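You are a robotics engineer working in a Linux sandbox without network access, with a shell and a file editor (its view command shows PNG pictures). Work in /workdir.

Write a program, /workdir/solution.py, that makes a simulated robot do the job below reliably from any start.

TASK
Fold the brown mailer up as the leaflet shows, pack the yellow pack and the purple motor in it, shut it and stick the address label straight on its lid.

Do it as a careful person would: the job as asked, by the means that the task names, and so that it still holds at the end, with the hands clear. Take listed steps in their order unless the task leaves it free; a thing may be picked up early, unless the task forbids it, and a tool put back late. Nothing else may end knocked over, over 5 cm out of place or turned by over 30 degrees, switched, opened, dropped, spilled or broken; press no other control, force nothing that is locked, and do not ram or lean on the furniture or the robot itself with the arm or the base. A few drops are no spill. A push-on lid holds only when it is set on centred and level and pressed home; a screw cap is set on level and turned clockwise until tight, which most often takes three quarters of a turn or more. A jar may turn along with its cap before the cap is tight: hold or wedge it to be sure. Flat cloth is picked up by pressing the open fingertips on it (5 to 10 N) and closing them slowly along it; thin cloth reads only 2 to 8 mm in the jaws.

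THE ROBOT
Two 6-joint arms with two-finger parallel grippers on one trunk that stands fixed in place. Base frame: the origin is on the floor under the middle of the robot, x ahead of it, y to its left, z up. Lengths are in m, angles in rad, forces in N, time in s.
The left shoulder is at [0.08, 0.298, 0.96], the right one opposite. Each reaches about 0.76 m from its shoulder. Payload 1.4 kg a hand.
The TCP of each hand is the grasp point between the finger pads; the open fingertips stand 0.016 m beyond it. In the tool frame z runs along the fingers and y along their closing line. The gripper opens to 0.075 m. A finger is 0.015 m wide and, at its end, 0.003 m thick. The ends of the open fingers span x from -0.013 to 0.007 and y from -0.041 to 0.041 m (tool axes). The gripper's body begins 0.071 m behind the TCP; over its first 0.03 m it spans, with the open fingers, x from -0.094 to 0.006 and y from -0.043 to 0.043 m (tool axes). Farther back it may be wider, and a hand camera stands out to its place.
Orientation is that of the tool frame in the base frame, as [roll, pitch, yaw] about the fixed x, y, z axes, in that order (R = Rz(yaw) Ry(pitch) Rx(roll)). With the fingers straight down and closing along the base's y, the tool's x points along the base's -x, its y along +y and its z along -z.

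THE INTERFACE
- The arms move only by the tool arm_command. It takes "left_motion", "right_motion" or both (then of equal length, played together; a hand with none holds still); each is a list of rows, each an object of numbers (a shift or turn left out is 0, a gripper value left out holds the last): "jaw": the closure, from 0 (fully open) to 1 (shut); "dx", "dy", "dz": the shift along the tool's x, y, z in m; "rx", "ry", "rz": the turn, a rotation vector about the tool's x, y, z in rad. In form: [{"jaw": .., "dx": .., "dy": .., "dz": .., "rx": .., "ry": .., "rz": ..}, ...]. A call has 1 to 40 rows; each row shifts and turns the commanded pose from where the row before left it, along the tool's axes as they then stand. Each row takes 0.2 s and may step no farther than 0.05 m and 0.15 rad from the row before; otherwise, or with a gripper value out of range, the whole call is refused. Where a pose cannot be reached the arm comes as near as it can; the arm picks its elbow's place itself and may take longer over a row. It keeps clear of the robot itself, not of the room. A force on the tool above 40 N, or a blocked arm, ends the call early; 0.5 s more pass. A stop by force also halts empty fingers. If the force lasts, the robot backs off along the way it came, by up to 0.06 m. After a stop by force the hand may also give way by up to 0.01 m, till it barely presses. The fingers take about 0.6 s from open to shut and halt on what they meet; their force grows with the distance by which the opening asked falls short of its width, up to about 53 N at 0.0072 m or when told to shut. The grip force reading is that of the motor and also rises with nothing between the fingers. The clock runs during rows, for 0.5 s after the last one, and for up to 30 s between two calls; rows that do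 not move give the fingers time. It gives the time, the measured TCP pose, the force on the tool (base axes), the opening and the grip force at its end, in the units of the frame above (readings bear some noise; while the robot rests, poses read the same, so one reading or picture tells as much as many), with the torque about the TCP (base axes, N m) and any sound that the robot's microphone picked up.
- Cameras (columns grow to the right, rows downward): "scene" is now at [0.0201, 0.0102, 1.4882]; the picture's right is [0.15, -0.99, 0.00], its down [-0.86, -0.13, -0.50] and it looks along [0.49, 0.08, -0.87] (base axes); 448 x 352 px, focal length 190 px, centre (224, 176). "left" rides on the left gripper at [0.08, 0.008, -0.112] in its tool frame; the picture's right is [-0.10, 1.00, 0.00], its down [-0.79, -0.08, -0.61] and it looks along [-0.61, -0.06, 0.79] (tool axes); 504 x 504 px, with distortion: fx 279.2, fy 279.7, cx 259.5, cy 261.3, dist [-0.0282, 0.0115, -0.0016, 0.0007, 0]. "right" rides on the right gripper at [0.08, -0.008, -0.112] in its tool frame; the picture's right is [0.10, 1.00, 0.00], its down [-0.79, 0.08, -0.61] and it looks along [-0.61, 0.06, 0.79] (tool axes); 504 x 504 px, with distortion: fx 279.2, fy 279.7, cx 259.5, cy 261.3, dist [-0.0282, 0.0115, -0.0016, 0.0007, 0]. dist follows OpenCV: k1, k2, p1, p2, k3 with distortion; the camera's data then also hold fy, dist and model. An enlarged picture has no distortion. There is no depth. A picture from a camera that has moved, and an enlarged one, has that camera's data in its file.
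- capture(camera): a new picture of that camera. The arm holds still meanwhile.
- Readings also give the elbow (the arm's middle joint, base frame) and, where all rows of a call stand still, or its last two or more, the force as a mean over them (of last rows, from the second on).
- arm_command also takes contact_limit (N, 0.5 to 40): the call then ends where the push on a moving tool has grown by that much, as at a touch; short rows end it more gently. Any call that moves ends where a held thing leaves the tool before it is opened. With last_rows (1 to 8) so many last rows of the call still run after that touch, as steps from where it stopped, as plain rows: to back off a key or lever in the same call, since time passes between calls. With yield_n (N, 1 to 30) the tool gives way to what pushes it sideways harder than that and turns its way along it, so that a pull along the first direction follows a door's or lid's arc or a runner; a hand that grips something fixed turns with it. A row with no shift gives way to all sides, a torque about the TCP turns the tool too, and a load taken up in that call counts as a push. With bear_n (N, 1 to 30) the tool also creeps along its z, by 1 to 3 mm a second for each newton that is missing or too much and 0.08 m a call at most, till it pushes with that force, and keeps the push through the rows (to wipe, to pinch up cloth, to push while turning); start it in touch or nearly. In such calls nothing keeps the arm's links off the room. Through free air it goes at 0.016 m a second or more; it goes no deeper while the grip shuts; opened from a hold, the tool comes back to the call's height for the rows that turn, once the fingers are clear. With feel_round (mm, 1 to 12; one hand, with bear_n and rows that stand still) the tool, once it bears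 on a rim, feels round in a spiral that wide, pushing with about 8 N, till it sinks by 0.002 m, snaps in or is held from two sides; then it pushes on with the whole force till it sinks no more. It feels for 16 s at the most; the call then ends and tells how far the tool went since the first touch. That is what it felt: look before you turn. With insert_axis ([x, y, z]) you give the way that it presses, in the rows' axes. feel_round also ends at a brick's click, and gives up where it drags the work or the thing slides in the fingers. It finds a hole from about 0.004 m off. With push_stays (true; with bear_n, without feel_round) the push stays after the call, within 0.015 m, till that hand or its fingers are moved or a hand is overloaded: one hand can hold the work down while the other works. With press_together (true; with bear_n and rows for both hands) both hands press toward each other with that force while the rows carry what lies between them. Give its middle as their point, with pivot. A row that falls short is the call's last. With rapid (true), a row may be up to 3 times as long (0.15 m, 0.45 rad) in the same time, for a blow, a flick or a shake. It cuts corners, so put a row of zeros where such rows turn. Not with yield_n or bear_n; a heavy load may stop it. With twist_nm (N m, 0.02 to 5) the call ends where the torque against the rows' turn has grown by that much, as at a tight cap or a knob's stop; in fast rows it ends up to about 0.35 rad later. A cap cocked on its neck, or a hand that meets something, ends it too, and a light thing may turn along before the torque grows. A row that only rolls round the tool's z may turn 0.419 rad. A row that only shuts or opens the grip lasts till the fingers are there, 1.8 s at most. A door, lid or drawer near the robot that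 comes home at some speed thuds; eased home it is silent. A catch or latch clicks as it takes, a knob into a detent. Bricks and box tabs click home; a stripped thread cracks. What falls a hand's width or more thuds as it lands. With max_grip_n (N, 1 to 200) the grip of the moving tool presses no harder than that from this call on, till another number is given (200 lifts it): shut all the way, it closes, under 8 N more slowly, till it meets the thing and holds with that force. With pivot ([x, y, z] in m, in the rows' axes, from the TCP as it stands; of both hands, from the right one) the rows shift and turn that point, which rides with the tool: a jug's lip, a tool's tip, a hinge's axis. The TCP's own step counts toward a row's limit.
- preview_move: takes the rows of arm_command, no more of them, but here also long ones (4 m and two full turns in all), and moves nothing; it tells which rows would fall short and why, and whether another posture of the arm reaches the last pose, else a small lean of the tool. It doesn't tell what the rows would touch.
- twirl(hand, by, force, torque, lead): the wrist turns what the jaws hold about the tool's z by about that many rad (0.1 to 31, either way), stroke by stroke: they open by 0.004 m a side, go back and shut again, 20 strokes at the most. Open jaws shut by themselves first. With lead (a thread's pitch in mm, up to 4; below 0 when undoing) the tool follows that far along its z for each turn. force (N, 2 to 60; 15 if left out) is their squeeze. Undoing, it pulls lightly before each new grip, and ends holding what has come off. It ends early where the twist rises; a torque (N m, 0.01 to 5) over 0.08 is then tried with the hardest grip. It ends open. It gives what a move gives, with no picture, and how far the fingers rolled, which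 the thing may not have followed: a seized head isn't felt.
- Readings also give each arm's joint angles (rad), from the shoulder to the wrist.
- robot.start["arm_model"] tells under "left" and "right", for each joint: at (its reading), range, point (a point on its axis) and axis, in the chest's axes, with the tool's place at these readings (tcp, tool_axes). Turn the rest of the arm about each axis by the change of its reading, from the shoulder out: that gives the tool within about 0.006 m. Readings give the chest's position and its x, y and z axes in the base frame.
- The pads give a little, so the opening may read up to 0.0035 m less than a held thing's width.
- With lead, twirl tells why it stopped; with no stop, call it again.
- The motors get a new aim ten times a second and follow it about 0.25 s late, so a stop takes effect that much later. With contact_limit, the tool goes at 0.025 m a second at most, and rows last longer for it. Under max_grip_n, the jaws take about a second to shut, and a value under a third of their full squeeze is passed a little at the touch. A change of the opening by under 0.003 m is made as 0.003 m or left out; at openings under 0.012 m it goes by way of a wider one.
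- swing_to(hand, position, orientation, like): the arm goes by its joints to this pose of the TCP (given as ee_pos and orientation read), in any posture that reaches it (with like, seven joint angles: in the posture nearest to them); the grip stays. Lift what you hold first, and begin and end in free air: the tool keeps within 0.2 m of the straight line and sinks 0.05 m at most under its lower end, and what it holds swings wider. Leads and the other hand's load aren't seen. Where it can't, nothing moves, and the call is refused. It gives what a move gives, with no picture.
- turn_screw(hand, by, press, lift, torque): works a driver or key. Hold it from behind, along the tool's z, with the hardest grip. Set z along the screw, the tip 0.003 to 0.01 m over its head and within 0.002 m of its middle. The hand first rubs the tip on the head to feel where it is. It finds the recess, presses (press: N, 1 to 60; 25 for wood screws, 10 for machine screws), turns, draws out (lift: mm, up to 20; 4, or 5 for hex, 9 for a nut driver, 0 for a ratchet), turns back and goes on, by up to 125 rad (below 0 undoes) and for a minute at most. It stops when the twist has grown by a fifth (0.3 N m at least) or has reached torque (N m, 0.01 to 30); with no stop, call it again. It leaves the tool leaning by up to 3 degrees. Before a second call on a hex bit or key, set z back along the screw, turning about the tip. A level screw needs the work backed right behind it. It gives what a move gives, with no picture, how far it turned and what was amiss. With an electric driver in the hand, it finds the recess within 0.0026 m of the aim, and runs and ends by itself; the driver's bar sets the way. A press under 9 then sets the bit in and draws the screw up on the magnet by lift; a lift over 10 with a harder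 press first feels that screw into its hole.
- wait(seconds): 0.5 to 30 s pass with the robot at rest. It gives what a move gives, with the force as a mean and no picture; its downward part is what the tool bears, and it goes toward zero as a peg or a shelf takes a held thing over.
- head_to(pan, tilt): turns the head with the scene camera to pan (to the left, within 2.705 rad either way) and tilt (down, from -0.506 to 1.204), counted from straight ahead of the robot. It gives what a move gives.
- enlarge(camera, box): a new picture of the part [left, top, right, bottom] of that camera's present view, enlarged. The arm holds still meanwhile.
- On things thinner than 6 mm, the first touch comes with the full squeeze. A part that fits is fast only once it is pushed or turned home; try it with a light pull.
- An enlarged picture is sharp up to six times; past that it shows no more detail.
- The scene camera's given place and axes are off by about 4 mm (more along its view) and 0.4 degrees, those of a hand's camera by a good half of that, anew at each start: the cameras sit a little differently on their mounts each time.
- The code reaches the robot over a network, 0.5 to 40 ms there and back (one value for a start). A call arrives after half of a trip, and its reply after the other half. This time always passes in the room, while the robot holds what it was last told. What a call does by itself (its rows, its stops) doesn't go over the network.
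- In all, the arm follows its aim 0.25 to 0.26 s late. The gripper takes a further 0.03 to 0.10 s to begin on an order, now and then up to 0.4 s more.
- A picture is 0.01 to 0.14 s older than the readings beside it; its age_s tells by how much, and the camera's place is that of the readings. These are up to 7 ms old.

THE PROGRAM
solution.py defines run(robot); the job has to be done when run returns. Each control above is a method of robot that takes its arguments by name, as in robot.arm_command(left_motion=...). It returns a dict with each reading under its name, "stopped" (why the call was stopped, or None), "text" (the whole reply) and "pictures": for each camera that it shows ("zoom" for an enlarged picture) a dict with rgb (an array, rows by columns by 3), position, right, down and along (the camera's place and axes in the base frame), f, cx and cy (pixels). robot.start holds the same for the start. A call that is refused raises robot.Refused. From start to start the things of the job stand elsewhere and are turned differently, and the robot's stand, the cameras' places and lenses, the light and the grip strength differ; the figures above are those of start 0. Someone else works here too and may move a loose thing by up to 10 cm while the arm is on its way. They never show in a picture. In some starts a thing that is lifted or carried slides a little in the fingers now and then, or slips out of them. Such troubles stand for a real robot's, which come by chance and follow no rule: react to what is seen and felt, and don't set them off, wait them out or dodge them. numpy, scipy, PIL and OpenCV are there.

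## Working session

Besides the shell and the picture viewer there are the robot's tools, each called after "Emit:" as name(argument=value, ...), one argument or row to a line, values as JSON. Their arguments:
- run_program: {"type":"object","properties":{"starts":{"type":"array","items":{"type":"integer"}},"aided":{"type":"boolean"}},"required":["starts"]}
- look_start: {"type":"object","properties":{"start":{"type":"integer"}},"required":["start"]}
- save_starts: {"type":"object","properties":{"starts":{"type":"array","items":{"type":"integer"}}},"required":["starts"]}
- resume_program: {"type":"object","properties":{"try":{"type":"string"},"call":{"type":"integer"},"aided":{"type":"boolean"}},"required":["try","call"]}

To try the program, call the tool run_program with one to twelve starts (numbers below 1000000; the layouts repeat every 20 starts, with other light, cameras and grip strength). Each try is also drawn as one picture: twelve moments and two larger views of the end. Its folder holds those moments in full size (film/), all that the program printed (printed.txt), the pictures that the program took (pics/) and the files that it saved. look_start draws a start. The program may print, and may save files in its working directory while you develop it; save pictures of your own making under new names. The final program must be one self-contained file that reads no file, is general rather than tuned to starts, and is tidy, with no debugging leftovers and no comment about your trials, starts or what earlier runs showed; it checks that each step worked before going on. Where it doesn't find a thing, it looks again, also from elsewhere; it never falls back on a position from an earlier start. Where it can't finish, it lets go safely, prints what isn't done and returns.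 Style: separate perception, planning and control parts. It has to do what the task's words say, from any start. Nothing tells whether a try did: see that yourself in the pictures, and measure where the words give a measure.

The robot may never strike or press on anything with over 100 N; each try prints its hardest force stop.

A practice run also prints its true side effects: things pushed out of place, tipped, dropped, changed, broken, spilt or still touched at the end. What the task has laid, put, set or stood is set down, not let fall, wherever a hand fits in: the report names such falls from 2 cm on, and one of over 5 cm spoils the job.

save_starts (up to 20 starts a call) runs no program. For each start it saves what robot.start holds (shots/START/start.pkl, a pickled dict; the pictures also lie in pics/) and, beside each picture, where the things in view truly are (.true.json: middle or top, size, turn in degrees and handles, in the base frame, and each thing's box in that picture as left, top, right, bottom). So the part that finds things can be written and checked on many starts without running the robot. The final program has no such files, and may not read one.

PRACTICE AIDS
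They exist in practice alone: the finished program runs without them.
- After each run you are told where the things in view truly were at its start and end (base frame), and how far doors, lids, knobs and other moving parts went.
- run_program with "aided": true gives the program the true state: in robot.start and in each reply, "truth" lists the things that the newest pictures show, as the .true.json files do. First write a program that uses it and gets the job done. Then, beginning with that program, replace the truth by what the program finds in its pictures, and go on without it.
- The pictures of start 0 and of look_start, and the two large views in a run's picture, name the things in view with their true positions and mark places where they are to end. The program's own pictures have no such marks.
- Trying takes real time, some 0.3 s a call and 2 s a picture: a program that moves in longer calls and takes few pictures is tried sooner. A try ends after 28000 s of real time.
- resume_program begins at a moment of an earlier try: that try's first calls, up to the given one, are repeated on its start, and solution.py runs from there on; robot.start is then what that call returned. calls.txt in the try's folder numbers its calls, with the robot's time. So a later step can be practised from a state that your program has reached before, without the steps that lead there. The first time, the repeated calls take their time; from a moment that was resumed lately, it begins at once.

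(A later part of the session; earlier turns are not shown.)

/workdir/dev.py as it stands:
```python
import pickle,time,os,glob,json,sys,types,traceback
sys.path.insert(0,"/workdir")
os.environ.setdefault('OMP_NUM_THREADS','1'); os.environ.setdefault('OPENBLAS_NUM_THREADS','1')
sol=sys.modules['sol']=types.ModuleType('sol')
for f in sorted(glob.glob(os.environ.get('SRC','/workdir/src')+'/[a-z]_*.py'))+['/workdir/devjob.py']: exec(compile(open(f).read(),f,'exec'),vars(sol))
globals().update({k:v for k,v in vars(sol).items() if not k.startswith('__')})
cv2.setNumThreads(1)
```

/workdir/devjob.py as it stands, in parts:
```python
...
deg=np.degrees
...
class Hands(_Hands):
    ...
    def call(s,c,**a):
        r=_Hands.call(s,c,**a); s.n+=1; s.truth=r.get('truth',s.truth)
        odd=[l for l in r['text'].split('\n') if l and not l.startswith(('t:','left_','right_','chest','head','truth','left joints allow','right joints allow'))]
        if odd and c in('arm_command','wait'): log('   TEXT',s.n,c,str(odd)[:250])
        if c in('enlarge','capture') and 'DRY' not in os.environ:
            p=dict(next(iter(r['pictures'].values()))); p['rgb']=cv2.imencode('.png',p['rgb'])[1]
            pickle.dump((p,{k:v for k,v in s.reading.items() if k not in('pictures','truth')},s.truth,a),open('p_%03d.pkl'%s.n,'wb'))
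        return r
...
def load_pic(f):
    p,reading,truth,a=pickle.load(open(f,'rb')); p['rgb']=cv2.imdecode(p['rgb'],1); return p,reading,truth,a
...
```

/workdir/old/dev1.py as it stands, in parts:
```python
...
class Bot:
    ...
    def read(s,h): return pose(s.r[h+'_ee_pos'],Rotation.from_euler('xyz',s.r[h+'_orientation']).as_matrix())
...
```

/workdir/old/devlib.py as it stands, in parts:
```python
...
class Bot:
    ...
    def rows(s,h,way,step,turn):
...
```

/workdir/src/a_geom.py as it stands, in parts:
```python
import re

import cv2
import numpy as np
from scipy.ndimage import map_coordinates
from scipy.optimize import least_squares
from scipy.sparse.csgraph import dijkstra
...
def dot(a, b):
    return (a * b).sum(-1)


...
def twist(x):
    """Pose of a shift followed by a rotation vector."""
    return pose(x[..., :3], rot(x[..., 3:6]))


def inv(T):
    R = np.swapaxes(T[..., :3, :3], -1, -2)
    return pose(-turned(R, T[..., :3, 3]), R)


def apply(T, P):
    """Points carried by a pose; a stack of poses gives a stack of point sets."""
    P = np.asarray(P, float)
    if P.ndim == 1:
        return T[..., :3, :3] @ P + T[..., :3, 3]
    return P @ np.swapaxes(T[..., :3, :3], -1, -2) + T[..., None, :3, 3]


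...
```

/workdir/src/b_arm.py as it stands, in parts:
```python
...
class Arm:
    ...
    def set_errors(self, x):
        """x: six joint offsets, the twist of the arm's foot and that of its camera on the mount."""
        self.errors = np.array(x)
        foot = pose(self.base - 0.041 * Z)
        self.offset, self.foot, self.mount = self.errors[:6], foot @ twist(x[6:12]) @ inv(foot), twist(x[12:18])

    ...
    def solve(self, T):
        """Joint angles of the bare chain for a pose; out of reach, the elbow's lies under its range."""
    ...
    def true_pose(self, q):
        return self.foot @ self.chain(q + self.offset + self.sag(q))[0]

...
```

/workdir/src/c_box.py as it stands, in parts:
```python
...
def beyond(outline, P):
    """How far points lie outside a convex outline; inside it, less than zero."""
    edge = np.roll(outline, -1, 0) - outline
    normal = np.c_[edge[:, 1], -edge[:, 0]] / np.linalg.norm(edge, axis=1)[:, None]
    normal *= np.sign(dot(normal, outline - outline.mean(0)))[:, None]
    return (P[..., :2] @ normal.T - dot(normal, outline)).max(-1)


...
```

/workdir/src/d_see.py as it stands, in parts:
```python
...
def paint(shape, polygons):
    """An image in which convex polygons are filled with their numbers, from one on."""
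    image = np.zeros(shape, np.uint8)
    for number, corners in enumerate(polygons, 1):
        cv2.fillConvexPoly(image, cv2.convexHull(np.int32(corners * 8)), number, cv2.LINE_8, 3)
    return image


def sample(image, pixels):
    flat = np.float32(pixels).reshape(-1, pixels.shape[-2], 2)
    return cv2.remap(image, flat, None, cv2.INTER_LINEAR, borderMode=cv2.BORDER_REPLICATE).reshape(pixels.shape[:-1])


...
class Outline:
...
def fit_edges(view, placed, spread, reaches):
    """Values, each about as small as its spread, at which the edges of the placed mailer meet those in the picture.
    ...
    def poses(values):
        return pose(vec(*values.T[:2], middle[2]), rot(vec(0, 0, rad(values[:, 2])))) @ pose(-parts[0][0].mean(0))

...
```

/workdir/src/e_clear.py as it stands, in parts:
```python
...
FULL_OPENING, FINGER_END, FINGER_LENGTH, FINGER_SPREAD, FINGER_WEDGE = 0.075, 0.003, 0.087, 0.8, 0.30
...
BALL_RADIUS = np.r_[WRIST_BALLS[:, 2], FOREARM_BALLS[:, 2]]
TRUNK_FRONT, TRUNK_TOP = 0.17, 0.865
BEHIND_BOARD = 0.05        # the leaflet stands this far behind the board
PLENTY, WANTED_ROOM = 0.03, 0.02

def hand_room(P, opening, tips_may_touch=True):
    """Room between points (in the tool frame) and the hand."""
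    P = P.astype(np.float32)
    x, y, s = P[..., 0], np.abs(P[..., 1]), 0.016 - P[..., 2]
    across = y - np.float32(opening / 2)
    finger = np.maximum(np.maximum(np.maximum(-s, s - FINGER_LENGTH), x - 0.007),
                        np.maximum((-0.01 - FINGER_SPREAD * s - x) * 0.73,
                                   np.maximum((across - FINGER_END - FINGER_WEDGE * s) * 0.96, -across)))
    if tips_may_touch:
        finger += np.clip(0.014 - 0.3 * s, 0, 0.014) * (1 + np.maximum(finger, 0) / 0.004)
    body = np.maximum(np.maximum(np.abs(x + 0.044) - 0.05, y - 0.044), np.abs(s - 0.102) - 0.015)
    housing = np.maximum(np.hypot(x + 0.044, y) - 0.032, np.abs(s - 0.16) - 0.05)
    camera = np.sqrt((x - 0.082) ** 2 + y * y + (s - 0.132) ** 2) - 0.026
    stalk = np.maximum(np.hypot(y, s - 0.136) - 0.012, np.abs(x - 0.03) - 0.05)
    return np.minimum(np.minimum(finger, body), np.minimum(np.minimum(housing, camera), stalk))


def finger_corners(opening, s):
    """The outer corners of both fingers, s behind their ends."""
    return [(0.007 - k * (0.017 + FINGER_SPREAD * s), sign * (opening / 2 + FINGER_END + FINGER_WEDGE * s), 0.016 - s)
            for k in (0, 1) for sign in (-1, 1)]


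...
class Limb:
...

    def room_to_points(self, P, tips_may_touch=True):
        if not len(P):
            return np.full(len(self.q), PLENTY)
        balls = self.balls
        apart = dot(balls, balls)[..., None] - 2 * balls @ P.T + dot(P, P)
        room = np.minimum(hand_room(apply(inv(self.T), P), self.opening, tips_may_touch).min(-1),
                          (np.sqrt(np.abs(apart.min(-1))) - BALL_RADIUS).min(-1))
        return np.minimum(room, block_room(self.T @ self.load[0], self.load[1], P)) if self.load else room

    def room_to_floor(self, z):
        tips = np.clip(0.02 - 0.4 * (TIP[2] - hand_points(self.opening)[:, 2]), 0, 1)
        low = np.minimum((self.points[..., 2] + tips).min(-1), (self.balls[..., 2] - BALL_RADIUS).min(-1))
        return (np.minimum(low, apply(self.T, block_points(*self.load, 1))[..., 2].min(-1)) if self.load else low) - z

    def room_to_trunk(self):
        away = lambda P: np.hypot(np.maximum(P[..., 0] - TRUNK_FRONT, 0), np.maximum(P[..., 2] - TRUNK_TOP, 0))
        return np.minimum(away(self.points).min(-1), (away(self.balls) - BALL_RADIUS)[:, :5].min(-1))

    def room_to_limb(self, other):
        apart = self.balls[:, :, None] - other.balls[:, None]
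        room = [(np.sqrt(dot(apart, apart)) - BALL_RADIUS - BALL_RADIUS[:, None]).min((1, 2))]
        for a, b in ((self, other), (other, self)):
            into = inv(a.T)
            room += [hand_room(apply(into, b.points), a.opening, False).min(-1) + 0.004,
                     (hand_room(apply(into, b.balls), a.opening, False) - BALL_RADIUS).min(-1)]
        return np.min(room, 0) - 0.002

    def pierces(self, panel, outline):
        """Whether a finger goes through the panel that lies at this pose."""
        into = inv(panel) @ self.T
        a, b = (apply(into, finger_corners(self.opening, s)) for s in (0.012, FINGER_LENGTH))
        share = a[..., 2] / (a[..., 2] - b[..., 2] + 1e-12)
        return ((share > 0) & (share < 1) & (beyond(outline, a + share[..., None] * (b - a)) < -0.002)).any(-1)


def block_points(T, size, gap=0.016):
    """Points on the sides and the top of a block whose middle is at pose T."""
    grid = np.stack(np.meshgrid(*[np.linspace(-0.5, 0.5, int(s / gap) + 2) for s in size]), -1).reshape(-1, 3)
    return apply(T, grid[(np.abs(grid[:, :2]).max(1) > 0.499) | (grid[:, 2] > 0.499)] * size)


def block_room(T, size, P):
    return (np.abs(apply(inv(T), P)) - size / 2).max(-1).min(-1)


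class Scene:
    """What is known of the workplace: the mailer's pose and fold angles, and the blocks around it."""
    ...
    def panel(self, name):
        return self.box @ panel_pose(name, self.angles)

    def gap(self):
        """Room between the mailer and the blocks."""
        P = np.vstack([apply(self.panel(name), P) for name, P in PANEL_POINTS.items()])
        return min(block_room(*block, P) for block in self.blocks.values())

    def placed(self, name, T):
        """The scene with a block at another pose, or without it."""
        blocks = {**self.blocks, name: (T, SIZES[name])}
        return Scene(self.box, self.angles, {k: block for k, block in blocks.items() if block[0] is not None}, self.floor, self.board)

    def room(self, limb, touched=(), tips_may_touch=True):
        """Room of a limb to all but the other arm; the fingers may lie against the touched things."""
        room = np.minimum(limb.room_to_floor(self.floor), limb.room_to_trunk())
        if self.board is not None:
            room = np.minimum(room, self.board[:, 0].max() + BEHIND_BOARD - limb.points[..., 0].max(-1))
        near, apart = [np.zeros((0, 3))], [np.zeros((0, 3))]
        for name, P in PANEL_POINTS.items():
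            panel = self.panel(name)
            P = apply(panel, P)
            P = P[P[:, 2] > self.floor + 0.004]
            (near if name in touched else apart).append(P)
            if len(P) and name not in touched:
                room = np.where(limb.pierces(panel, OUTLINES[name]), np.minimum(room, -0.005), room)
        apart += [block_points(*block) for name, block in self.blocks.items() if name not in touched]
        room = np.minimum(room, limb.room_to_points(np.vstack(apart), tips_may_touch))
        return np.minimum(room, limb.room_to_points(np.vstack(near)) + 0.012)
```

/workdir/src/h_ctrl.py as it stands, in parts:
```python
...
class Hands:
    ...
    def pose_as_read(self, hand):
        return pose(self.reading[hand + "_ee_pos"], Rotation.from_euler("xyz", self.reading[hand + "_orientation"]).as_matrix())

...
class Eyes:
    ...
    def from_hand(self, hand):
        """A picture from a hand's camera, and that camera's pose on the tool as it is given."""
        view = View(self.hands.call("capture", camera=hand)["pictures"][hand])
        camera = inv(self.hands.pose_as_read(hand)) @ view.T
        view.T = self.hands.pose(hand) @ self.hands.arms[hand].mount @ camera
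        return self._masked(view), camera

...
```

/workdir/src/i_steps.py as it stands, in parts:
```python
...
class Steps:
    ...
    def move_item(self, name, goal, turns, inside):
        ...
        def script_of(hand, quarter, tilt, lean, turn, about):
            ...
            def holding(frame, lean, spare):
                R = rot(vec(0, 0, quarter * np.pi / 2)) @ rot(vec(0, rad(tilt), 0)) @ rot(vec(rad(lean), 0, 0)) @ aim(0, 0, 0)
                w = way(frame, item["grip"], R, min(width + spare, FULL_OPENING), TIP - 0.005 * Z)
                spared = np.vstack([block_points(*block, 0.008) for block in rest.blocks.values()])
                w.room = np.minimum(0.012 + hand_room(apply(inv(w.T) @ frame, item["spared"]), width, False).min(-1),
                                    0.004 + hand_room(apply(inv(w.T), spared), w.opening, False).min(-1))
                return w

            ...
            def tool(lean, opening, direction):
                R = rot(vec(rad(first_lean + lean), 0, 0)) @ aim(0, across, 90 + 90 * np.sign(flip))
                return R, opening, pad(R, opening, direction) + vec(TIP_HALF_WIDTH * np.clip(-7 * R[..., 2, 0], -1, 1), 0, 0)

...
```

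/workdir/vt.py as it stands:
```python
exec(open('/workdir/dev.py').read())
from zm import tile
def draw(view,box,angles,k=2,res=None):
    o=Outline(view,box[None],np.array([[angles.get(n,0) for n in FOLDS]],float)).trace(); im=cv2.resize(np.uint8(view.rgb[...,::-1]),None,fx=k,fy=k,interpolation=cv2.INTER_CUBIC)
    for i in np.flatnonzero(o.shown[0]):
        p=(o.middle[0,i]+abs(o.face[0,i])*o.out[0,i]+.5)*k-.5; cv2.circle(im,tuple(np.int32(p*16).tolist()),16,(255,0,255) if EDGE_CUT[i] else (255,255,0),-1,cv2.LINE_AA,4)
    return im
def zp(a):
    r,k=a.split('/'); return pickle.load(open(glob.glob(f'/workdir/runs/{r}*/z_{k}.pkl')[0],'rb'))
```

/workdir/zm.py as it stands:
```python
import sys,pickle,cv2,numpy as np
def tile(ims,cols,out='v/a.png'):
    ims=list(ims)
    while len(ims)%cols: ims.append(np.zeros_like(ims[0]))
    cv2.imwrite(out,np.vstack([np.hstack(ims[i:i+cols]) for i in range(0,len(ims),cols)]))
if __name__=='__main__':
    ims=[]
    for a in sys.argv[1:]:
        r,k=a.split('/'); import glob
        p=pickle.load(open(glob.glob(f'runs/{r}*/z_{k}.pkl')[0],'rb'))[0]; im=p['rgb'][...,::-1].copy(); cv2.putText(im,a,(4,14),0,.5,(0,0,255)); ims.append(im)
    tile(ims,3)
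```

```bash
cd /workdir && cat > /tmp/ed.py <<'E'
import re
def sub(f,a,b,n=1):
    s=open('/workdir/'+f).read(); assert s.count(a)>=1,(f,a[:60]); assert n!=1 or s.count(a)==1,(f,a[:60],s.count(a)); open('/workdir/'+f,'w').write(s.replace(a,b))
def span(f,a,b,new):
    s=open('/workdir/'+f).read(); i=s.index(a); k=s.index(b,i) if b else len(s); open('/workdir/'+f,'w').write(s[:i]+new+s[k:])
E
cp /tmp/ed.py ed.py && python3 - <<'E'
from ed import *
f='src/e_clear.py'
span(f,'def hand_room','def finger_corners','''def coordinates(T, P):
    """The x, y and z that points have in the frames of a stack of poses."""
    into = np.float32(inv(T)[..., :3, :])
    return np.moveaxis(into[..., :3] @ np.float32(np.swapaxes(P, -1, -2)) + into[..., 3:], -2, 0)


def hand_room(T, P, opening, tips_may_touch=True):
    """Room between points and a hand at these poses."""
    x, y, z = coordinates(T, P)
    y, s = np.abs(y), 0.016 - z
    across = y - np.float32(opening / 2)
    room = np.maximum(np.maximum(np.maximum(-s, s - FINGER_LENGTH), x - 0.007),
                      np.maximum((-0.01 - FINGER_SPREAD * s - x) * 0.73, np.maximum((across - FINGER_END - FINGER_WEDGE * s) * 0.96, -across)))
    if tips_may_touch:
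        room += np.clip(0.014 - 0.3 * s, 0, 0.014) * (1 + np.maximum(room, 0) / 0.004)
    behind = s > (0.055 if tips_may_touch else 0)
    x, y, s = x[behind], y[behind], s[behind]
    body = np.maximum(np.maximum(np.abs(x + 0.044) - 0.05, y - 0.044), np.abs(s - 0.102) - 0.015)
    housing = np.maximum(np.sqrt((x + 0.044) ** 2 + y * y) - 0.032, np.abs(s - 0.16) - 0.05)
    camera = np.sqrt((x - 0.082) ** 2 + y * y + (s - 0.132) ** 2) - 0.026
    stalk = np.maximum(np.sqrt(y * y + (s - 0.136) ** 2) - 0.012, np.abs(x - 0.03) - 0.05)
    room[behind] = np.min([room[behind], body, housing, camera, stalk], 0)
    return room


''')
span(f,'    def room_to_points','    def room_to_floor','''    def carried(self, T):
        limb = copy.copy(self)
        limb.T, limb.balls, limb.points = T @ self.T, apply(T, self.balls), apply(T, self.points)
        return limb

    def room_to_points(self, P, tips_may_touch=True):
        room = np.full(len(self.q), PLENTY)
        if self.load and len(P):
            room = np.minimum(room, block_room(self.T @ self.load[0], self.load[1], P))
        near = P[((P > self.points.min((0, 1)) - PLENTY) & (P < self.points.max((0, 1)) + PLENTY)).all(1)]
        if len(near):
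            room = np.minimum(room, hand_room(self.T, near, self.opening, tips_may_touch).min(-1))
        for k in np.flatnonzero(self.balls[..., 2].min(0) - BALL_RADIUS - PLENTY < P[:, 2].max(initial=0)):
            ball = self.balls[:, k]
            room = np.minimum(room, np.sqrt(np.abs((dot(P, P) - 2 * ball @ P.T).min(1) + dot(ball, ball))) - BALL_RADIUS[k])
        return room

''')
sub(f,'''            into = inv(a.T)
            room += [hand_room(apply(into, b.points), a.opening, False).min(-1) + 0.004,
                     (hand_room(apply(into, b.balls), a.opening, False) - BALL_RADIUS).min(-1)]''','''            room += [hand_room(a.T, b.points, a.opening, False).min(-1) + 0.004,
                     (hand_room(a.T, b.balls, a.opening, False) - BALL_RADIUS).min(-1)]''')
span(f,'    def pierces','def block_points','''    def pierces(self, panels):
        """Whether a finger goes through one of the panels, which lie at these poses."""
        edges = apply(self.T, finger_corners(self.opening, 0.012) + finger_corners(self.opening, FINGER_LENGTH))
        through = np.zeros(len(self.q), bool)
        for name, T in panels.items():
            a, b = np.split(((edges.reshape(-1, 3) - T[:3, 3]) @ T[:3, :3]).reshape(edges.shape), 2, 1)
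            crossing = a[..., 2] * b[..., 2] < 0
            if crossing.any():
                a, b = a[crossing], b[crossing]
                through[np.nonzero(crossing)[0][beyond(OUTLINES[name], a + (b - a) * a[:, 2:] / (a - b)[:, 2:]) < -0.002]] = True
        return through


''')
sub(f,'''    return (np.abs(apply(inv(T), P)) - size / 2).max(-1).min(-1)''','''    return np.max([np.abs(along) - length / 2 for along, length in zip(coordinates(T, P), size)], 0).min(-1)''')
span(f,'    def gap(self)','    def placed','''    @cached_property
    def points(self):
        return {name: apply(self.panel(name), P) for name, P in PANEL_POINTS.items()}

    @cached_property
    def raised(self):
        """The poses of the panels that stand up from the board."""
        return {name: self.panel(name) for name, P in self.points.items() if P[:, 2].max() > self.floor + 0.004}

    @cached_property
    def _distances(self):
        shapes = [(apply(self.panel(name), P) - self.box[:3, 3])[:, :2] * 500 + 250 for name, P in PANEL_CORNERS.items()]
        outside = np.uint8(paint((500, 500), shapes) == 0)
        return (cv2.distanceTransform(outside, cv2.DIST_L2, 5) - cv2.distanceTransform(1 - outside, cv2.DIST_L2, 5)) / 500

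    def off_mailer(self, P):
        """How far points lie outside the mailer, as seen from above."""
        return sample(self._distances, (P - self.box[:3, 3])[..., :2] * 500 + 250)

    def on_board(self, P):
        return -beyond(self.board[:, :2], P)

    def holds(self, name):
        return name in self.blocks and beyond(OUTLINES["base"], apply(inv(self.box), self.blocks[name][0][:3, 3])) < 0

    def with_mailer_moved(self, T):
        blocks = {name: (T @ at if self.holds(name) else at, size) for name, (at, size) in self.blocks.items()}
        return Scene(T @ self.box, self.angles, blocks, self.floor, self.board)

    def room_to_move(self, moved):
        """Room of the mailer to the things around it and to the board's rim after each of these moves."""
        things = np.vstack([block_points(*block) for name, block in self.blocks.items() if not self.holds(name)])
        corners = apply(moved, np.vstack([apply(self.panel(name), P) for name, P in PANEL_CORNERS.items()]))
        return np.min([self.off_mailer(apply(inv(moved), things[things[:, 2] < self.floor + 0.005])).min(-1),
                       self.on_board(corners[:, :4]).min(-1), corners[..., 0].min(-1) - TRUNK_FRONT,
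                       self.board[:, 0].max() + BEHIND_BOARD - corners[..., 0].max(-1)], 0)

''')
span(f,'    def room(self',None,'''    def room(self, limb, touched=(), tips_may_touch=True, moved=None):
        """Room of a limb to all but the other arm; the fingers may lie against the touched things.

        The mailer may be taken as moved, differently for each of the limb's postures."""
        room = np.minimum(limb.room_to_floor(self.floor), limb.room_to_trunk())
        if self.board is not None:
            tips = limb.points[:, :4]
            room = np.min([room, self.board[:, 0].max() + BEHIND_BOARD - limb.points[..., 0].max(-1),
                           np.where(tips[..., 2] < self.floor + 0.006, self.on_board(tips) + 0.03, PLENTY).min(-1)], 0)
        near, apart, things = ([np.zeros((0, 3))] for _ in range(3))
        things += [block_points(*block) for name, block in self.blocks.items() if name not in touched and not self.holds(name)]
        apart += [block_points(*block) for name, block in self.blocks.items() if self.holds(name)]
        for name in self.raised:
            (near if name in touched else apart).append(self.points[name][self.points[name][:, 2] > self.floor + 0.004])
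        room = np.minimum(room, limb.room_to_points(np.vstack(things), tips_may_touch))
        limb = limb if moved is None else limb.carried(inv(moved))
        return np.min([room, limb.room_to_points(np.vstack(apart), tips_may_touch), limb.room_to_points(np.vstack(near)) + 0.012,
                       np.where(limb.pierces({name: T for name, T in self.raised.items() if name not in touched}), -0.005, PLENTY)], 0)
''')
sub('src/a_geom.py','import re\n','import copy\nimport re\nfrom collections import Counter\nfrom functools import cached_property\n')
sub('src/a_geom.py','from scipy.ndimage import map_coordinates\n','')
sub('src/i_steps.py','''                w.room = np.minimum(0.012 + hand_room(apply(inv(w.T) @ frame, item["spared"]), width, False).min(-1),
                                    0.004 + hand_room(apply(inv(w.T), spared), w.opening, False).min(-1))''','''                w.room = np.minimum(0.012 + hand_room(w.T, apply(frame, item["spared"]), width, False).min(-1),
                                    0.004 + hand_room(w.T, spared, w.opening, False).min(-1))''')
E
python3 /tmp/h.py | cut -c1-350 | sed 's/np.float64//g' | cut -c1-330
```

```text
2.3.5
('left', {'v': (3.739791739503808e-05), 'lean': (31.44529218042033), 'first_lean': (4.862412995265608), 'first_across': (55.61083860032184), 'across': (32.69914347457422), 'hold_u': (0.052431699648934314), 'hold_skew': (24.571103706149536), 'hold_flip': (-0.495170683464
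Sun Jan  3 07:52:12 2027    /tmp/prof

         2455889 function calls (2442249 primitive calls) in 6.074 seconds

   Ordered by: internal time
   List reduced from 231 to 18 due to restriction <18>

   ncalls  tottime  percall  cumtime  percall filename:lineno(function)
    73275    1.217    0.000    1.217    0.000 {method 'reduce' of 'numpy.ufunc' objects}
     3299    0.468    0.000    0.952    0.000 /workdir/src/e_clear.py:24(hand_room)
     1632    0.391    0.000    1.664    0.001 /workdir/src/e_clear.py:87(room_to_points)
    11272    0.214    0.000    0.236    0.000 /workdir/src/a_geom.py:81(apply)
     3299    0.204    0.000    0.403    0.000 /workdir/src/e_clear.py:18(coordinates)
     5657    0.165    0.000    0.705    0.000 /workdir/src/c_box.py:46(beyond)
      544    0.152    0.000    0.507    0.001 /workdir/src/e_clear.py:116(pierces)
     2176    0.127    0.000    0.127    0.000 /workdir/src/e_clear.py:105(<lambda>)
      544    0.118    0.000    0.798    0.001 /workdir/src/e_clear.py:108(room_to_limb)
     1312    0.117    0.000    0.452    0.000 /workdir/src/b_arm.py:41(chain)
    22189    0.117    0.000    0.246    0.000 /workdir/src/a_geom.py:64(pose)
    21356    0.103    0.000    0.110    0.000 /workdir/src/a_geom.py:60(turned)
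    13557    0.101    0.000    0.101    0.000 {Rodrigues}
```

```bash
cd /workdir && cat > /tmp/g.py <<'E'
exec(open('/workdir/dev.py').read())
np.set_printoptions(precision=1)
out={}
for d in sorted(glob.glob('runs/072_*'),key=lambda d:int(d.split('start')[1])):
    n=int(d.split('start')[1]); j=pickle.load(open(d+'/job.pkl','rb'))
    pics=[load_pic(f) for f in sorted(glob.glob(d+'/p_*.pkl'))]
    for h in HANDS:
        arm=j.arms[h]; Q,seen,info=[],[],[]
        for p,r,t,a in [x for x in pics if x[3]['camera']==h][1:]:
            j.hands.reading=r; j.hands.way={}; j.hands.call=lambda *a,**k:{'pictures':{h:p}}
            view,cam=j.eyes.from_hand(h); tool=view.T@inv(cam)
            x,off=fit_edges(view,lambda x:(tool@inv(twist(x))@inv(tool)@j.scene.box,np.zeros((len(x),len(FOLDS)))),np.repeat([.02,.07],3),np.r_[np.geomspace(16,2,7).round(),2])
            Q.append(arm.solve(j.hands.pose_as_read(h))); seen.append(tool@twist(x)); info.append('%d/%.2f/%.1f'%(np.isfinite(off).sum(),np.nanmedian(abs(off)),np.linalg.norm(x[:3])*1e3))
        print(n,h[0],*info); out[n,h]=(arm,Q,seen,info)
pickle.dump(out,open('/tmp/cal72.pkl','wb'))
E
python3 /tmp/g.py 2>&1
```

```text
0 l 91/0.15/1.8 95/0.12/1.9 62/0.19/0.8 68/0.22/1.2 67/0.12/1.8 66/0.11/1.3 78/0.11/0.5 63/0.15/0.8 69/0.14/0.8 55/0.12/1.4 78/0.12/1.7 76/0.15/0.8
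0 r 106/0.11/0.8 90/0.09/0.8 81/0.11/1.2 73/0.11/1.2 74/0.08/1.3 79/0.15/1.4 76/0.21/0.6 73/0.12/0.8 66/0.22/1.3 86/0.17/1.1 97/0.15/0.8 79/0.11/1.4
2 l 83/0.11/2.3 71/0.15/1.6 79/0.24/1.0 68/0.17/0.6 70/0.13/1.1 81/0.17/0.9 68/0.12/1.0 58/0.20/1.4 71/0.15/1.0 52/0.11/0.9 76/0.11/1.0 59/0.15/1.7
2 r 115/0.12/0.5 91/0.26/1.2 94/0.14/1.0 67/0.21/1.3 63/0.16/4.0 79/0.22/2.3 88/0.18/2.2 94/0.16/0.8 103/0.18/0.8 56/0.14/1.4 70/0.24/1.2 58/0.22/0.6
4 l 99/0.10/1.3 77/0.12/0.6 76/0.21/0.7 82/0.13/1.6 75/0.10/0.7 89/0.11/0.9 73/0.10/1.0 62/0.11/1.0 68/0.10/0.7 74/0.15/1.8 60/0.12/0.8 59/0.12/1.2
4 r 107/0.11/0.7 74/0.10/1.6 68/0.12/0.8 65/0.12/1.5 78/0.13/0.7 79/0.12/1.7 95/0.15/1.2 71/0.11/1.3 92/0.13/0.7 75/0.13/2.1 101/0.12/1.4 78/0.11/0.9
5 l 100/0.09/1.1 74/0.07/2.2 66/0.11/1.2 90/0.16/1.5 94/0.19/2.1 70/0.13/0.4 91/0.12/1.8 79/0.12/1.8 65/0.10/0.7 70/0.15/1.1 121/0.10/0.4 78/0.11/8.8
5 r 107/0.12/2.6 61/0.19/0.9 77/0.17/1.9 64/0.08/0.4 74/0.15/3.0 79/0.18/1.0 71/0.20/0.5 85/0.13/1.2 98/0.10/1.7 61/0.16/1.1 96/0.19/1.4 68/0.13/0.8
6 l 113/0.09/1.3 70/0.10/0.9 80/0.11/0.7 90/0.14/0.8 77/0.13/0.6 86/0.14/0.9 79/0.11/0.9
6 r
9 l 122/0.09/0.6 81/0.13/1.4 62/0.15/1.1 62/0.11/0.6 71/0.09/2.3 80/0.17/1.5 58/0.15/1.2 69/0.16/0.9 85/0.11/1.0 70/0.14/1.4 56/0.16/1.1 75/0.14/1.3
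9 r 112/0.13/2.2 80/0.10/1.4 97/0.13/4.9 94/0.15/1.4 66/0.20/2.7 94/0.09/1.6 77/0.12/1.2 79/0.19/6.1 101/0.23/0.9 89/0.11/0.9 68/0.16/2.5 82/0.15/2.4
10 l 107/0.11/1.2 65/0.10/1.6 63/0.12/1.8 62/0.16/1.2 94/0.12/2.2 59/0.13/2.2 66/0.12/0.8 78/0.14/1.6 67/0.11/1.7 66/0.17/1.5 92/0.15/1.5 87/0.15/0.9
10 r 94/0.16/1.5 80/0.14/2.3 69/0.13/1.6 56/0.12/1.2 92/0.14/1.4 74/0.14/0.8 74/0.14/2.0 83/0.14/1.8 74/0.15/0.8 83/0.22/0.9 87/0.16/1.8 112/0.10/0.9
12 l 106/0.15/0.7 57/0.14/1.3 69/0.17/1.4 82/0.14/1.3 78/0.12/0.9 64/0.10/1.2 75/0.12/0.7 70/0.14/1.2 86/0.14/1.9 61/0.13/0.8 73/0.25/1.2 79/0.26/0.4
12 r 89/0.12/0.7 73/0.19/3.0 58/0.14/1.3 71/0.13/1.1 86/0.12/1.5 70/0.25/1.3 74/0.12/2.3 60/0.17/1.0 61/0.16/0.8 71/0.15/1.1 60/0.18/1.4 66/0.13/1.7
14 l 104/0.12/1.1 70/0.16/2.2 56/0.14/1.5 66/0.11/1.4 66/0.13/2.7 84/0.14/1.5 67/0.13/1.4 80/0.14/0.8 83/0.21/0.4 76/0.18/1.4 82/0.18/1.7 68/0.14/1.9
14 r 112/0.10/0.6 61/0.09/1.2 73/0.25/1.2 73/0.12/1.5 84/0.16/0.9 85/0.15/0.4 76/0.13/1.0 87/0.17/0.9 67/0.11/1.1 93/0.10/1.3 74/0.09/0.6 56/0.14/1.6
16 l 113/0.14/1.2 80/0.16/2.8 100/0.19/1.3 84/0.21/2.8 90/0.12/1.1 92/0.19/1.9 87/0.12/0.5 67/0.13/1.0 60/0.13/0.7 65/0.23/0.9 82/0.17/0.6 56/0.13/1.0
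16 r 103/0.14/2.9 77/0.12/2.2 69/0.10/2.4 64/0.16/0.9 56/0.15/1.0 79/0.12/1.0 65/0.11/1.3 55/0.12/0.5 78/0.16/1.6 76/0.12/1.9 62/0.30/3.7 76/0.14/1.2
17 l 95/0.13/1.0 80/0.18/1.2 69/0.26/0.7 59/0.13/6.8 67/0.11/11.8 60/0.12/2.3 92/0.15/1.2 72/0.15/1.2 79/0.24/1.9 76/0.13/1.5 84/0.17/1.9 72/0.19/2.8
17 r 89/0.11/1.1 71/0.17/1.8 94/0.11/0.8 79/0.22/1.0 77/0.18/2.6 67/0.10/1.4 84/0.13/1.4 58/0.21/0.4 59/0.17/0.4 68/0.24/0.7 56/0.31/2.2 70/0.13/0.8
19 l 98/0.15/1.5 69/0.14/0.9 93/0.15/1.1 77/0.14/0.5 96/0.11/2.2 64/0.17/0.9 74/0.15/2.0 61/0.12/0.7 87/0.09/1.1 68/0.14/2.2 75/0.15/1.2 82/0.09/1.6
19 r 91/0.08/1.6 90/0.12/1.5 97/0.10/1.4 65/0.19/1.5 73/0.15/0.8 79/0.10/0.9 76/0.09/1.4 97/0.16/0.7 79/0.09/0.7 61/0.13/1.8 74/0.12/1.4 73/0.18/2.2
```

```bash
cd /workdir && cat > /tmp/g.py <<'E'
exec(open('/workdir/dev.py').read())
np.set_printoptions(precision=1)
C=pickle.load(open('/tmp/cal72.pkl','rb')); rows=[]
for (n,h),(arm,Q,seen,info) in C.items():
    if not Q: continue
    Q=np.array(Q); seen=np.array(seen); T=seen@inv(arm.mount); qs=arm.solve(inv(arm.foot)@T); d=deg(qs-Q-arm.offset-arm.sag(Q)); tq=arm.sag(Q)/np.maximum(JOINT_FLEX,1e-9)
    e=(T-arm.true_pose(Q))[:,:3,3]*1e3
    for k in range(len(Q)):
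        rows.append(np.r_[d[k],tq[k]])
        if np.linalg.norm(e[k])>3: print(n,h[0],k,'e',e[k],'dq',d[k],'tq',np.round(tq[k],2).tolist(),'q',deg(Q[k]).round())
R=np.array(rows); print(R[:,:6].std(0))
im=np.full((600,1200,3),255,np.uint8)
for j in range(1,6):
    ox,oy=(j%3)*400+200,(j//3)*300+150; sc=180/abs(R[:,6+j]).max(); cv2.line(im,(ox-190,oy),(ox+190,oy),(200,200,200)); cv2.line(im,(ox,oy-140),(ox,oy+140),(200,200,200)); cv2.putText(im,'j%d max %.2f'%(j,180/sc),(ox-190,oy-130),0,.5,0)
    for r in R: cv2.circle(im,(int(ox+r[6+j]*sc),int(oy-(r[j]+deg(JOINT_FLEX[j])*r[6+j])*60)),2,(0,0,200),-1)
cv2.imwrite('v/a.png',im)
E
python3 /tmp/g.py 2>&1
```

```text
2 r 4 e [ 2.7 -2.2 -3. ] dq [-0.4  1.  -1.1  0.5 -0.3 -0.2] tq [0.0, 13.1, 5.1, 0.01, 0.48, -0.0] q [20. 69. 46. 64. 31. 85.]
5 l 11 e [ 3.1  7.9 -2.2] dq [-0.9  2.9 -5.2  3.2 -0.  -0.5] tq [0.0, 13.09, 5.11, -0.09, 0.41, -0.0] q [  7.  69.  33.  82.  43. -88.]
5 r 4 e [-3.   0.8 -0.8] dq [ 0.1 -0.5  1.1 -0.4 -0.1 -0.1] tq [0.0, 11.54, 5.27, 0.19, 0.38, 0.0] q [ 0. 47. 69. 57. 46. -4.]
9 r 2 e [-4.2 -2.5  1.2] dq [ 0.3 -1.1  1.7 -0.7  0.   0.1] tq [0.0, 11.56, 5.45, 0.38, -0.13, -0.0] q [ 66.  46.  71.  50. 103.  85.]
9 r 7 e [ 5.1 -2.4 -1.1] dq [-0.7  1.9 -3.4  1.9 -0.3 -0.4] tq [0.0, 12.93, 5.35, 0.17, 0.05, -0.0] q [ 47.  62.  36.  75.  85. -12.]
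16 l 3 e [-1.9  2.4  0.9] dq [-0.2 -1.2  1.8 -1.2 -0.1 -0.1] tq [0.0, 10.71, 5.41, 0.24, -0.13, 0.0] q [  27.   38.   71.   62.  104. -105.]
16 r 10 e [0.6 3.3 0.7] dq [ 0.5 -0.  -0.3 -0.4  0.2  1.2] tq [0.0, 8.62, 4.34, 0.05, 0.48, -0.0] q [ 22.  30. 108.  40.  31.  68.]
17 l 3 e [6.9 1.2 0.2] dq [-0.3  0.9 -2.3  0.5  0.3  0.9] tq [0.0, 11.96, 4.25, -0.68, 0.37, 0.0] q [ 6. 64. 58. 88. 40. -8.]
17 l 4 e [ 9.9  4.5 -4.6] dq [-0.8  3.2 -4.9  2.  -0.1 -0.4] tq [0.0, 12.28, 5.03, -0.16, 0.3, 0.0] q [  17.   58.   49.   79.   58. -105.]
[0.2 0.4 0.7 0.5 0.1 0.2]
```

View /workdir/v/a.png

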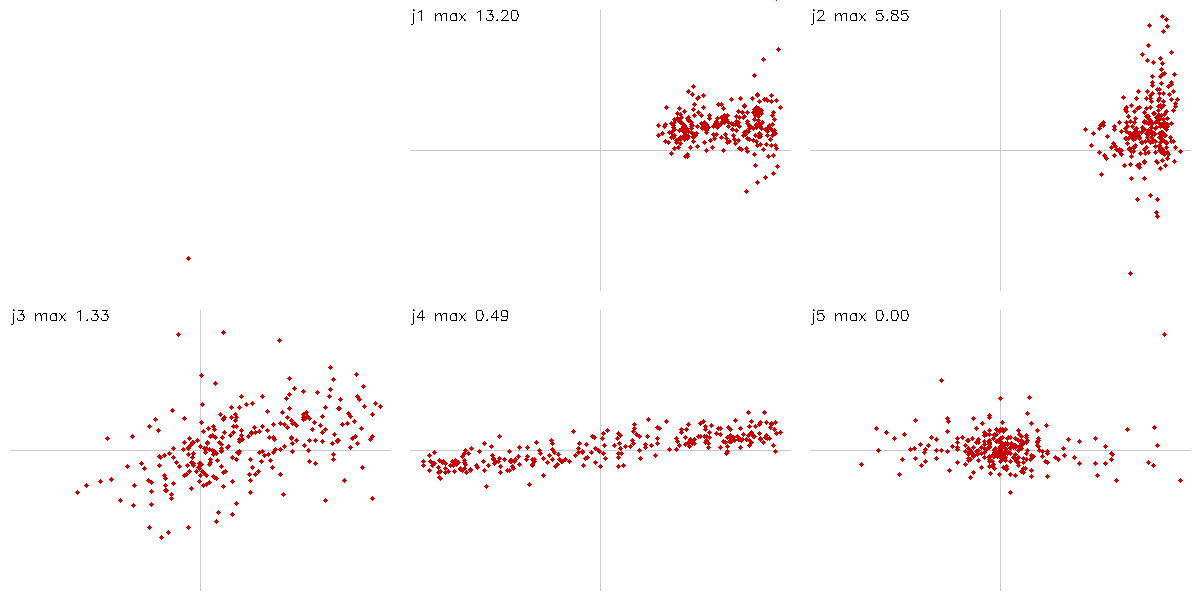

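```bash
cd /workdir && cat > /tmp/g.py <<'E'
from vt import *
C=pickle.load(open('/tmp/cal72.pkl','rb')); ims=[]
for n,h,k in ((5,'left',11),(9,'right',7),(17,'left',4)):
    d=f'runs/072_start{n}'; j=pickle.load(open(d+'/job.pkl','rb'))
    pics=[load_pic(f) for f in sorted(glob.glob(d+'/p_*.pkl'))]
    p,r,t,a=[x for x in pics if x[3]['camera']==h][1+k]
    j.hands.reading=r; j.hands.way={}; j.hands.call=lambda *a,**k:{'pictures':{h:p}}
    view,cam=j.eyes.from_hand(h); view.T=C[n,h][2][k]@cam; ims.append(draw(view,j.scene.box,{},1)); print(r[h+'_wrist_force'],deg(np.array(r[h+'_joint angles'])[JOINTS]-C[n,h][1][k]),p.get('age_s'))
tile(ims,3)
E
python3 /tmp/g.py 2>&1
```

```text
[0.2, -0.4, 0.2] [-0.0233 -0.0078  0.0632 -0.0121 -0.1045 -0.1059] 0.05
[-1.4, -0.6, -1.0] [ 0.0234  0.0179 -0.1309  0.0517 -0.0256  0.062 ] 0.032
[-0.5, -0.2, -0.2] [-0.0393 -0.083  -0.0705  0.1147  0.0942  0.0035] 0.089
```

View /workdir/v/a.png

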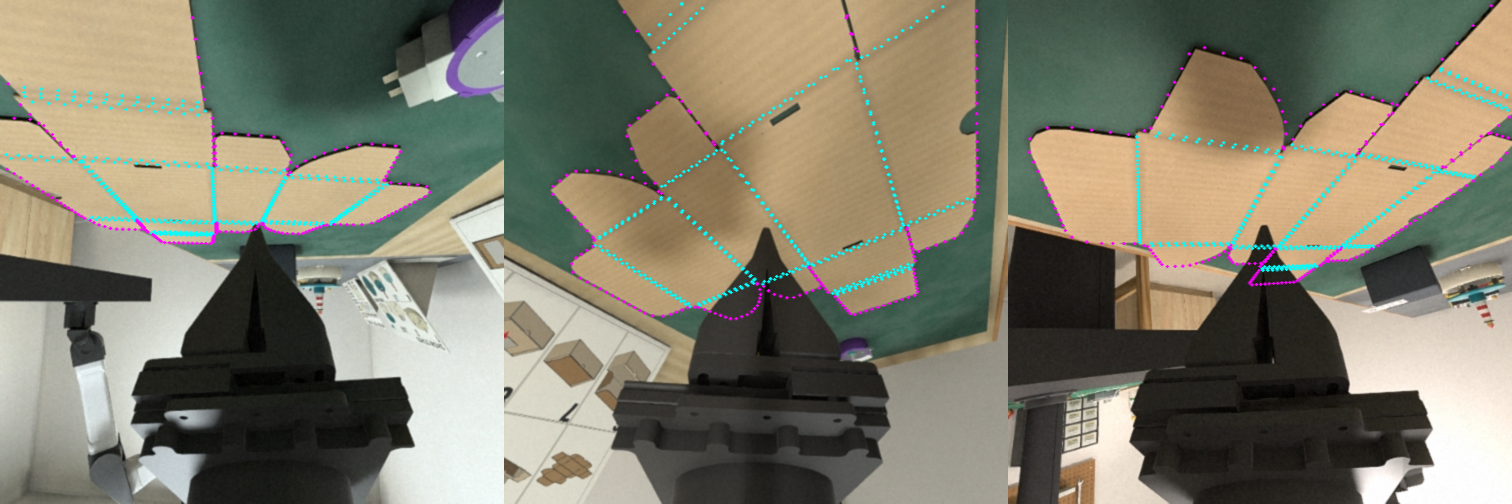

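```bash
cd /workdir && cat > /tmp/g.py <<'E'
exec(open('/workdir/dev.py').read())
np.set_printoptions(precision=1)
C=pickle.load(open('/tmp/cal72.pkl','rb'))
L0=np.array([sol.SHOULDER_OUT,sol.UPPER_ARM,sol.FOREARM,sol.WRIST])
def fit(arm,Q,seen,pri):
    def f(x):
        y=x*pri; arm.set_errors(y[:18]); sol.SHOULDER_OUT,sol.UPPER_ARM,sol.FOREARM,sol.WRIST=L0+y[18:22]
        off=inv(seen)@arm.true_pose(Q)@arm.mount
        return np.r_[off[:,:3,3].ravel()/.001,Rotation.from_matrix(off[:,:3,:3]).as_rotvec().ravel()/.006,x]
    x=least_squares(f,np.zeros(22)).x; r=f(x); return x*pri,np.linalg.norm(r[:3*len(Q)].reshape(-1,3),axis=1)
P={'old':np.r_[USUAL_ERRORS,[1e-6]*4],'loose':np.r_[np.repeat([.06,.06,.04,.02,.003,.004],3),[1e-6]*4],'links':np.r_[np.repeat([.06,.06,.04,.02,.003,.004],3),[.005]*4]}
for (n,h),(arm,Q,seen,info) in C.items():
    if not Q: continue
    R={k:fit(arm,np.array(Q),np.array(seen),p) for k,p in P.items()}; x=R['loose'][0]
    print(n,h[0],*['%.1f/%.1f'%(e.mean(),e.max()) for _,e in R.values()],deg(x[:6]),(x[6:9]*1e3).round(),deg(x[9:12]),x[12:15]*1e3,R['links'][0][18:]*1e3)
E
python3 /tmp/g.py 2>&1
```

```text
0 l 1.1/1.9 1.1/1.9 1.0/1.8 [-0.3 -0.2 -0.1  4.6  0.4  1.9] [18. -3. -4.] [ 0.3 -0.8  0. ] [-1.9  1.5  0.9] [ 1.3 -2.5 -1.2 -1. ]
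0 r 1.0/1.7 1.0/1.7 0.7/1.3 [ 0.3 -0.4 -0.3  2.7 -0.1  1.5] [13. -3. -3.] [-0.2 -0.4  0. ] [1.5 1.1 2.2] [ 0.2 -2.2 -2.1  0.3]
2 l 1.2/2.1 1.2/2.1 1.0/2.1 [-0.1 -1.1  0.3 -1.7 -0.1  0.5] [-0.  5.  1.] [0.3 0.2 0. ] [-3.7  2.   2.5] [ 0.  -1.3 -2.   1.3]
2 r 1.4/3.9 1.4/4.0 1.4/3.6 [ 0.2  0.3 -0.4 -3.6  0.6  0.6] [-10.   4.  -1.] [-0.2 -1.1  0. ] [ 1.4 -1.   0.6] [ 2.   0.1 -2.3 -0.2]
4 l 0.9/1.6 0.9/1.6 0.8/1.1 [-0.3 -0.2 -0.1  3.9 -0.6 -0.6] [ 7. -8. -1.] [ 0.2 -0.4  0. ] [-1.2 -1.2 -1.3] [-0.3 -1.3 -0.3 -3.2]
4 r 1.0/1.9 1.0/1.8 0.9/1.5 [ 0.4  0.2 -0.3  0.8  0.8 -1.7] [-6. -7. -0.] [-0.2 -1.   0. ] [0.8 1.  1.6] [-2.3 -1.6 -0.2  0.4]
5 l 2.0/7.2 2.0/7.2 1.9/7.1 [-0.2  0.1  0.1 -3.4  2.3  1.2] [-11.  -5.   9.] [ 0.  -0.6  0. ] [ 1.4  0.5 -2.4] [-2.6  1.2  1.   2.2]
5 r 1.3/3.0 1.3/3.1 1.2/2.2 [-0.4  0.1 -0.1  5.3 -1.9 -2. ] [27. -0. -2.] [-0.4 -1.4 -0. ] [-3.6  0.3  5.5] [ 0.5 -2.9 -2.4  0.1]
6 l 0.5/1.0 0.5/1.0 0.4/0.7 [ 0.3 -0.2  0.  -2.9 -0.5 -0.7] [-18.   4.   0.] [ 0.1 -0.7 -0. ] [ 0.4  0.6 -1.9] [-0.2  0.7  2.   0.1]
9 l 1.1/2.3 1.1/2.4 1.0/2.2 [ 0.2 -0.8  0.1 -4.3  0.8  0.1] [-18.   8.   5.] [-0.3 -0.3 -0. ] [-2.4  1.   2.2] [-0.4 -0.3 -1.9 -1.2]
9 r 2.0/5.6 2.0/5.5 1.9/4.9 [-0.4 -0.1  0.8 -5.6 -0.9  4.8] [-17.   6.   8.] [-0.6 -0.6 -0. ] [ 3.2 -1.1 -2.6] [ 5.6  1.6 -2.6 -2.5]
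10 l 1.4/2.6 1.4/2.6 1.1/2.2 [-0.1  0.2 -0.3  2.8  0.9  0.3] [10.  3.  6.] [ 0.2 -1.   0. ] [-0.8  0.1 -4.1] [-1.1 -2.1  2.3 -3.1]
10 r 1.3/2.0 1.3/2.1 1.1/1.9 [-0.5 -0.5  0.6  2.9 -1.  -1.6] [15.  9.  7.] [-0.5 -0.8 -0.1] [ 0.4  1.3 -0.7] [-1.  -2.  -1.1  1.7]
12 l 0.9/1.5 0.9/1.5 0.9/1.3 [-0.1 -0.2 -0.1  0.2 -1.   2.3] [0. 3. 1.] [ 0.1 -0.7  0. ] [-3.9 -1.7  3.2] [-0.1 -1.7  0.  -0.3]
12 r 1.3/2.4 1.3/2.4 1.2/2.1 [ 0.2 -0.1 -0.3 -1.6  0.4 -4.9] [-10.   2.   1.] [-0.3 -1.1  0. ] [-3.4  3.2  0.2] [-0.7 -1.9 -0.8 -0.5]
14 l 1.3/2.0 1.3/2.0 0.9/1.8 [ 0.7 -0.6  0.3  1.2  3.6  1.4] [13. -4. -2.] [ 0.  -0.3 -0.1] [-3.1 -1.5  4.4] [-0.  -3.2 -1.8 -0.3]
14 r 0.9/1.4 0.8/1.4 0.8/1.4 [0.4 0.1 0.3 1.1 1.  2. ] [15. -1. -4.] [-0.1 -1.   0. ] [1.6 1.1 1.1] [ 0.7 -1.   0.6  0.8]
16 l 1.2/2.9 1.2/2.8 1.1/2.5 [ 0.3 -0.6 -0.3  3.   1.9  0.1] [ 7. -4.  5.] [-0.2 -0.2 -0. ] [-1.9 -0.4  0.3] [ 1.5 -3.4 -1.7 -1.8]
16 r 1.5/3.2 1.5/3.2 1.4/2.7 [ 0.2 -0.2 -0.4 -0.3  0.4 -0.8] [-5.  1.  8.] [-0.5 -0.9  0. ] [-1.2  0.9 -0.4] [ 1.6 -1.  -3.2 -2.9]
17 l 3.3/8.4 3.3/8.3 3.2/8.3 [ 0.8 -0.7  1.  -7.6 -0.1 -0.8] [-27.  -5.   8.] [ 0.7 -0.1 -0.1] [-1.7  1.9  0.5] [ 3.1  0.3 -2.5 -1.1]
17 r 1.1/2.1 1.0/2.1 1.0/2.0 [-0.6 -0.4  0.2  0.4 -1.9  3.5] [ -6. -11.  -0.] [-0.4 -0.9 -0.1] [ 1.5 -0.9 -0.7] [ 0.3 -1.5 -0.4 -1.5]
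19 l 1.2/1.8 1.2/1.7 1.2/1.7 [ 0.3 -0.   0.4 -1.8  0.2 -0.8] [-6.  3.  2.] [ 0.2 -1.1 -0. ] [-1.6  0.3  2. ] [-0.6 -1.1  0.   0.9]
19 r 1.1/1.8 1.1/1.8 0.9/1.6 [ 0.1 -0.2  0.3  3.7  2.3 -0.3] [12.  8. -1.] [ 0.  -0.7  0. ] [ 1.2 -1.4  2.3] [ 0.1 -1.8 -1.6 -0.3]
```

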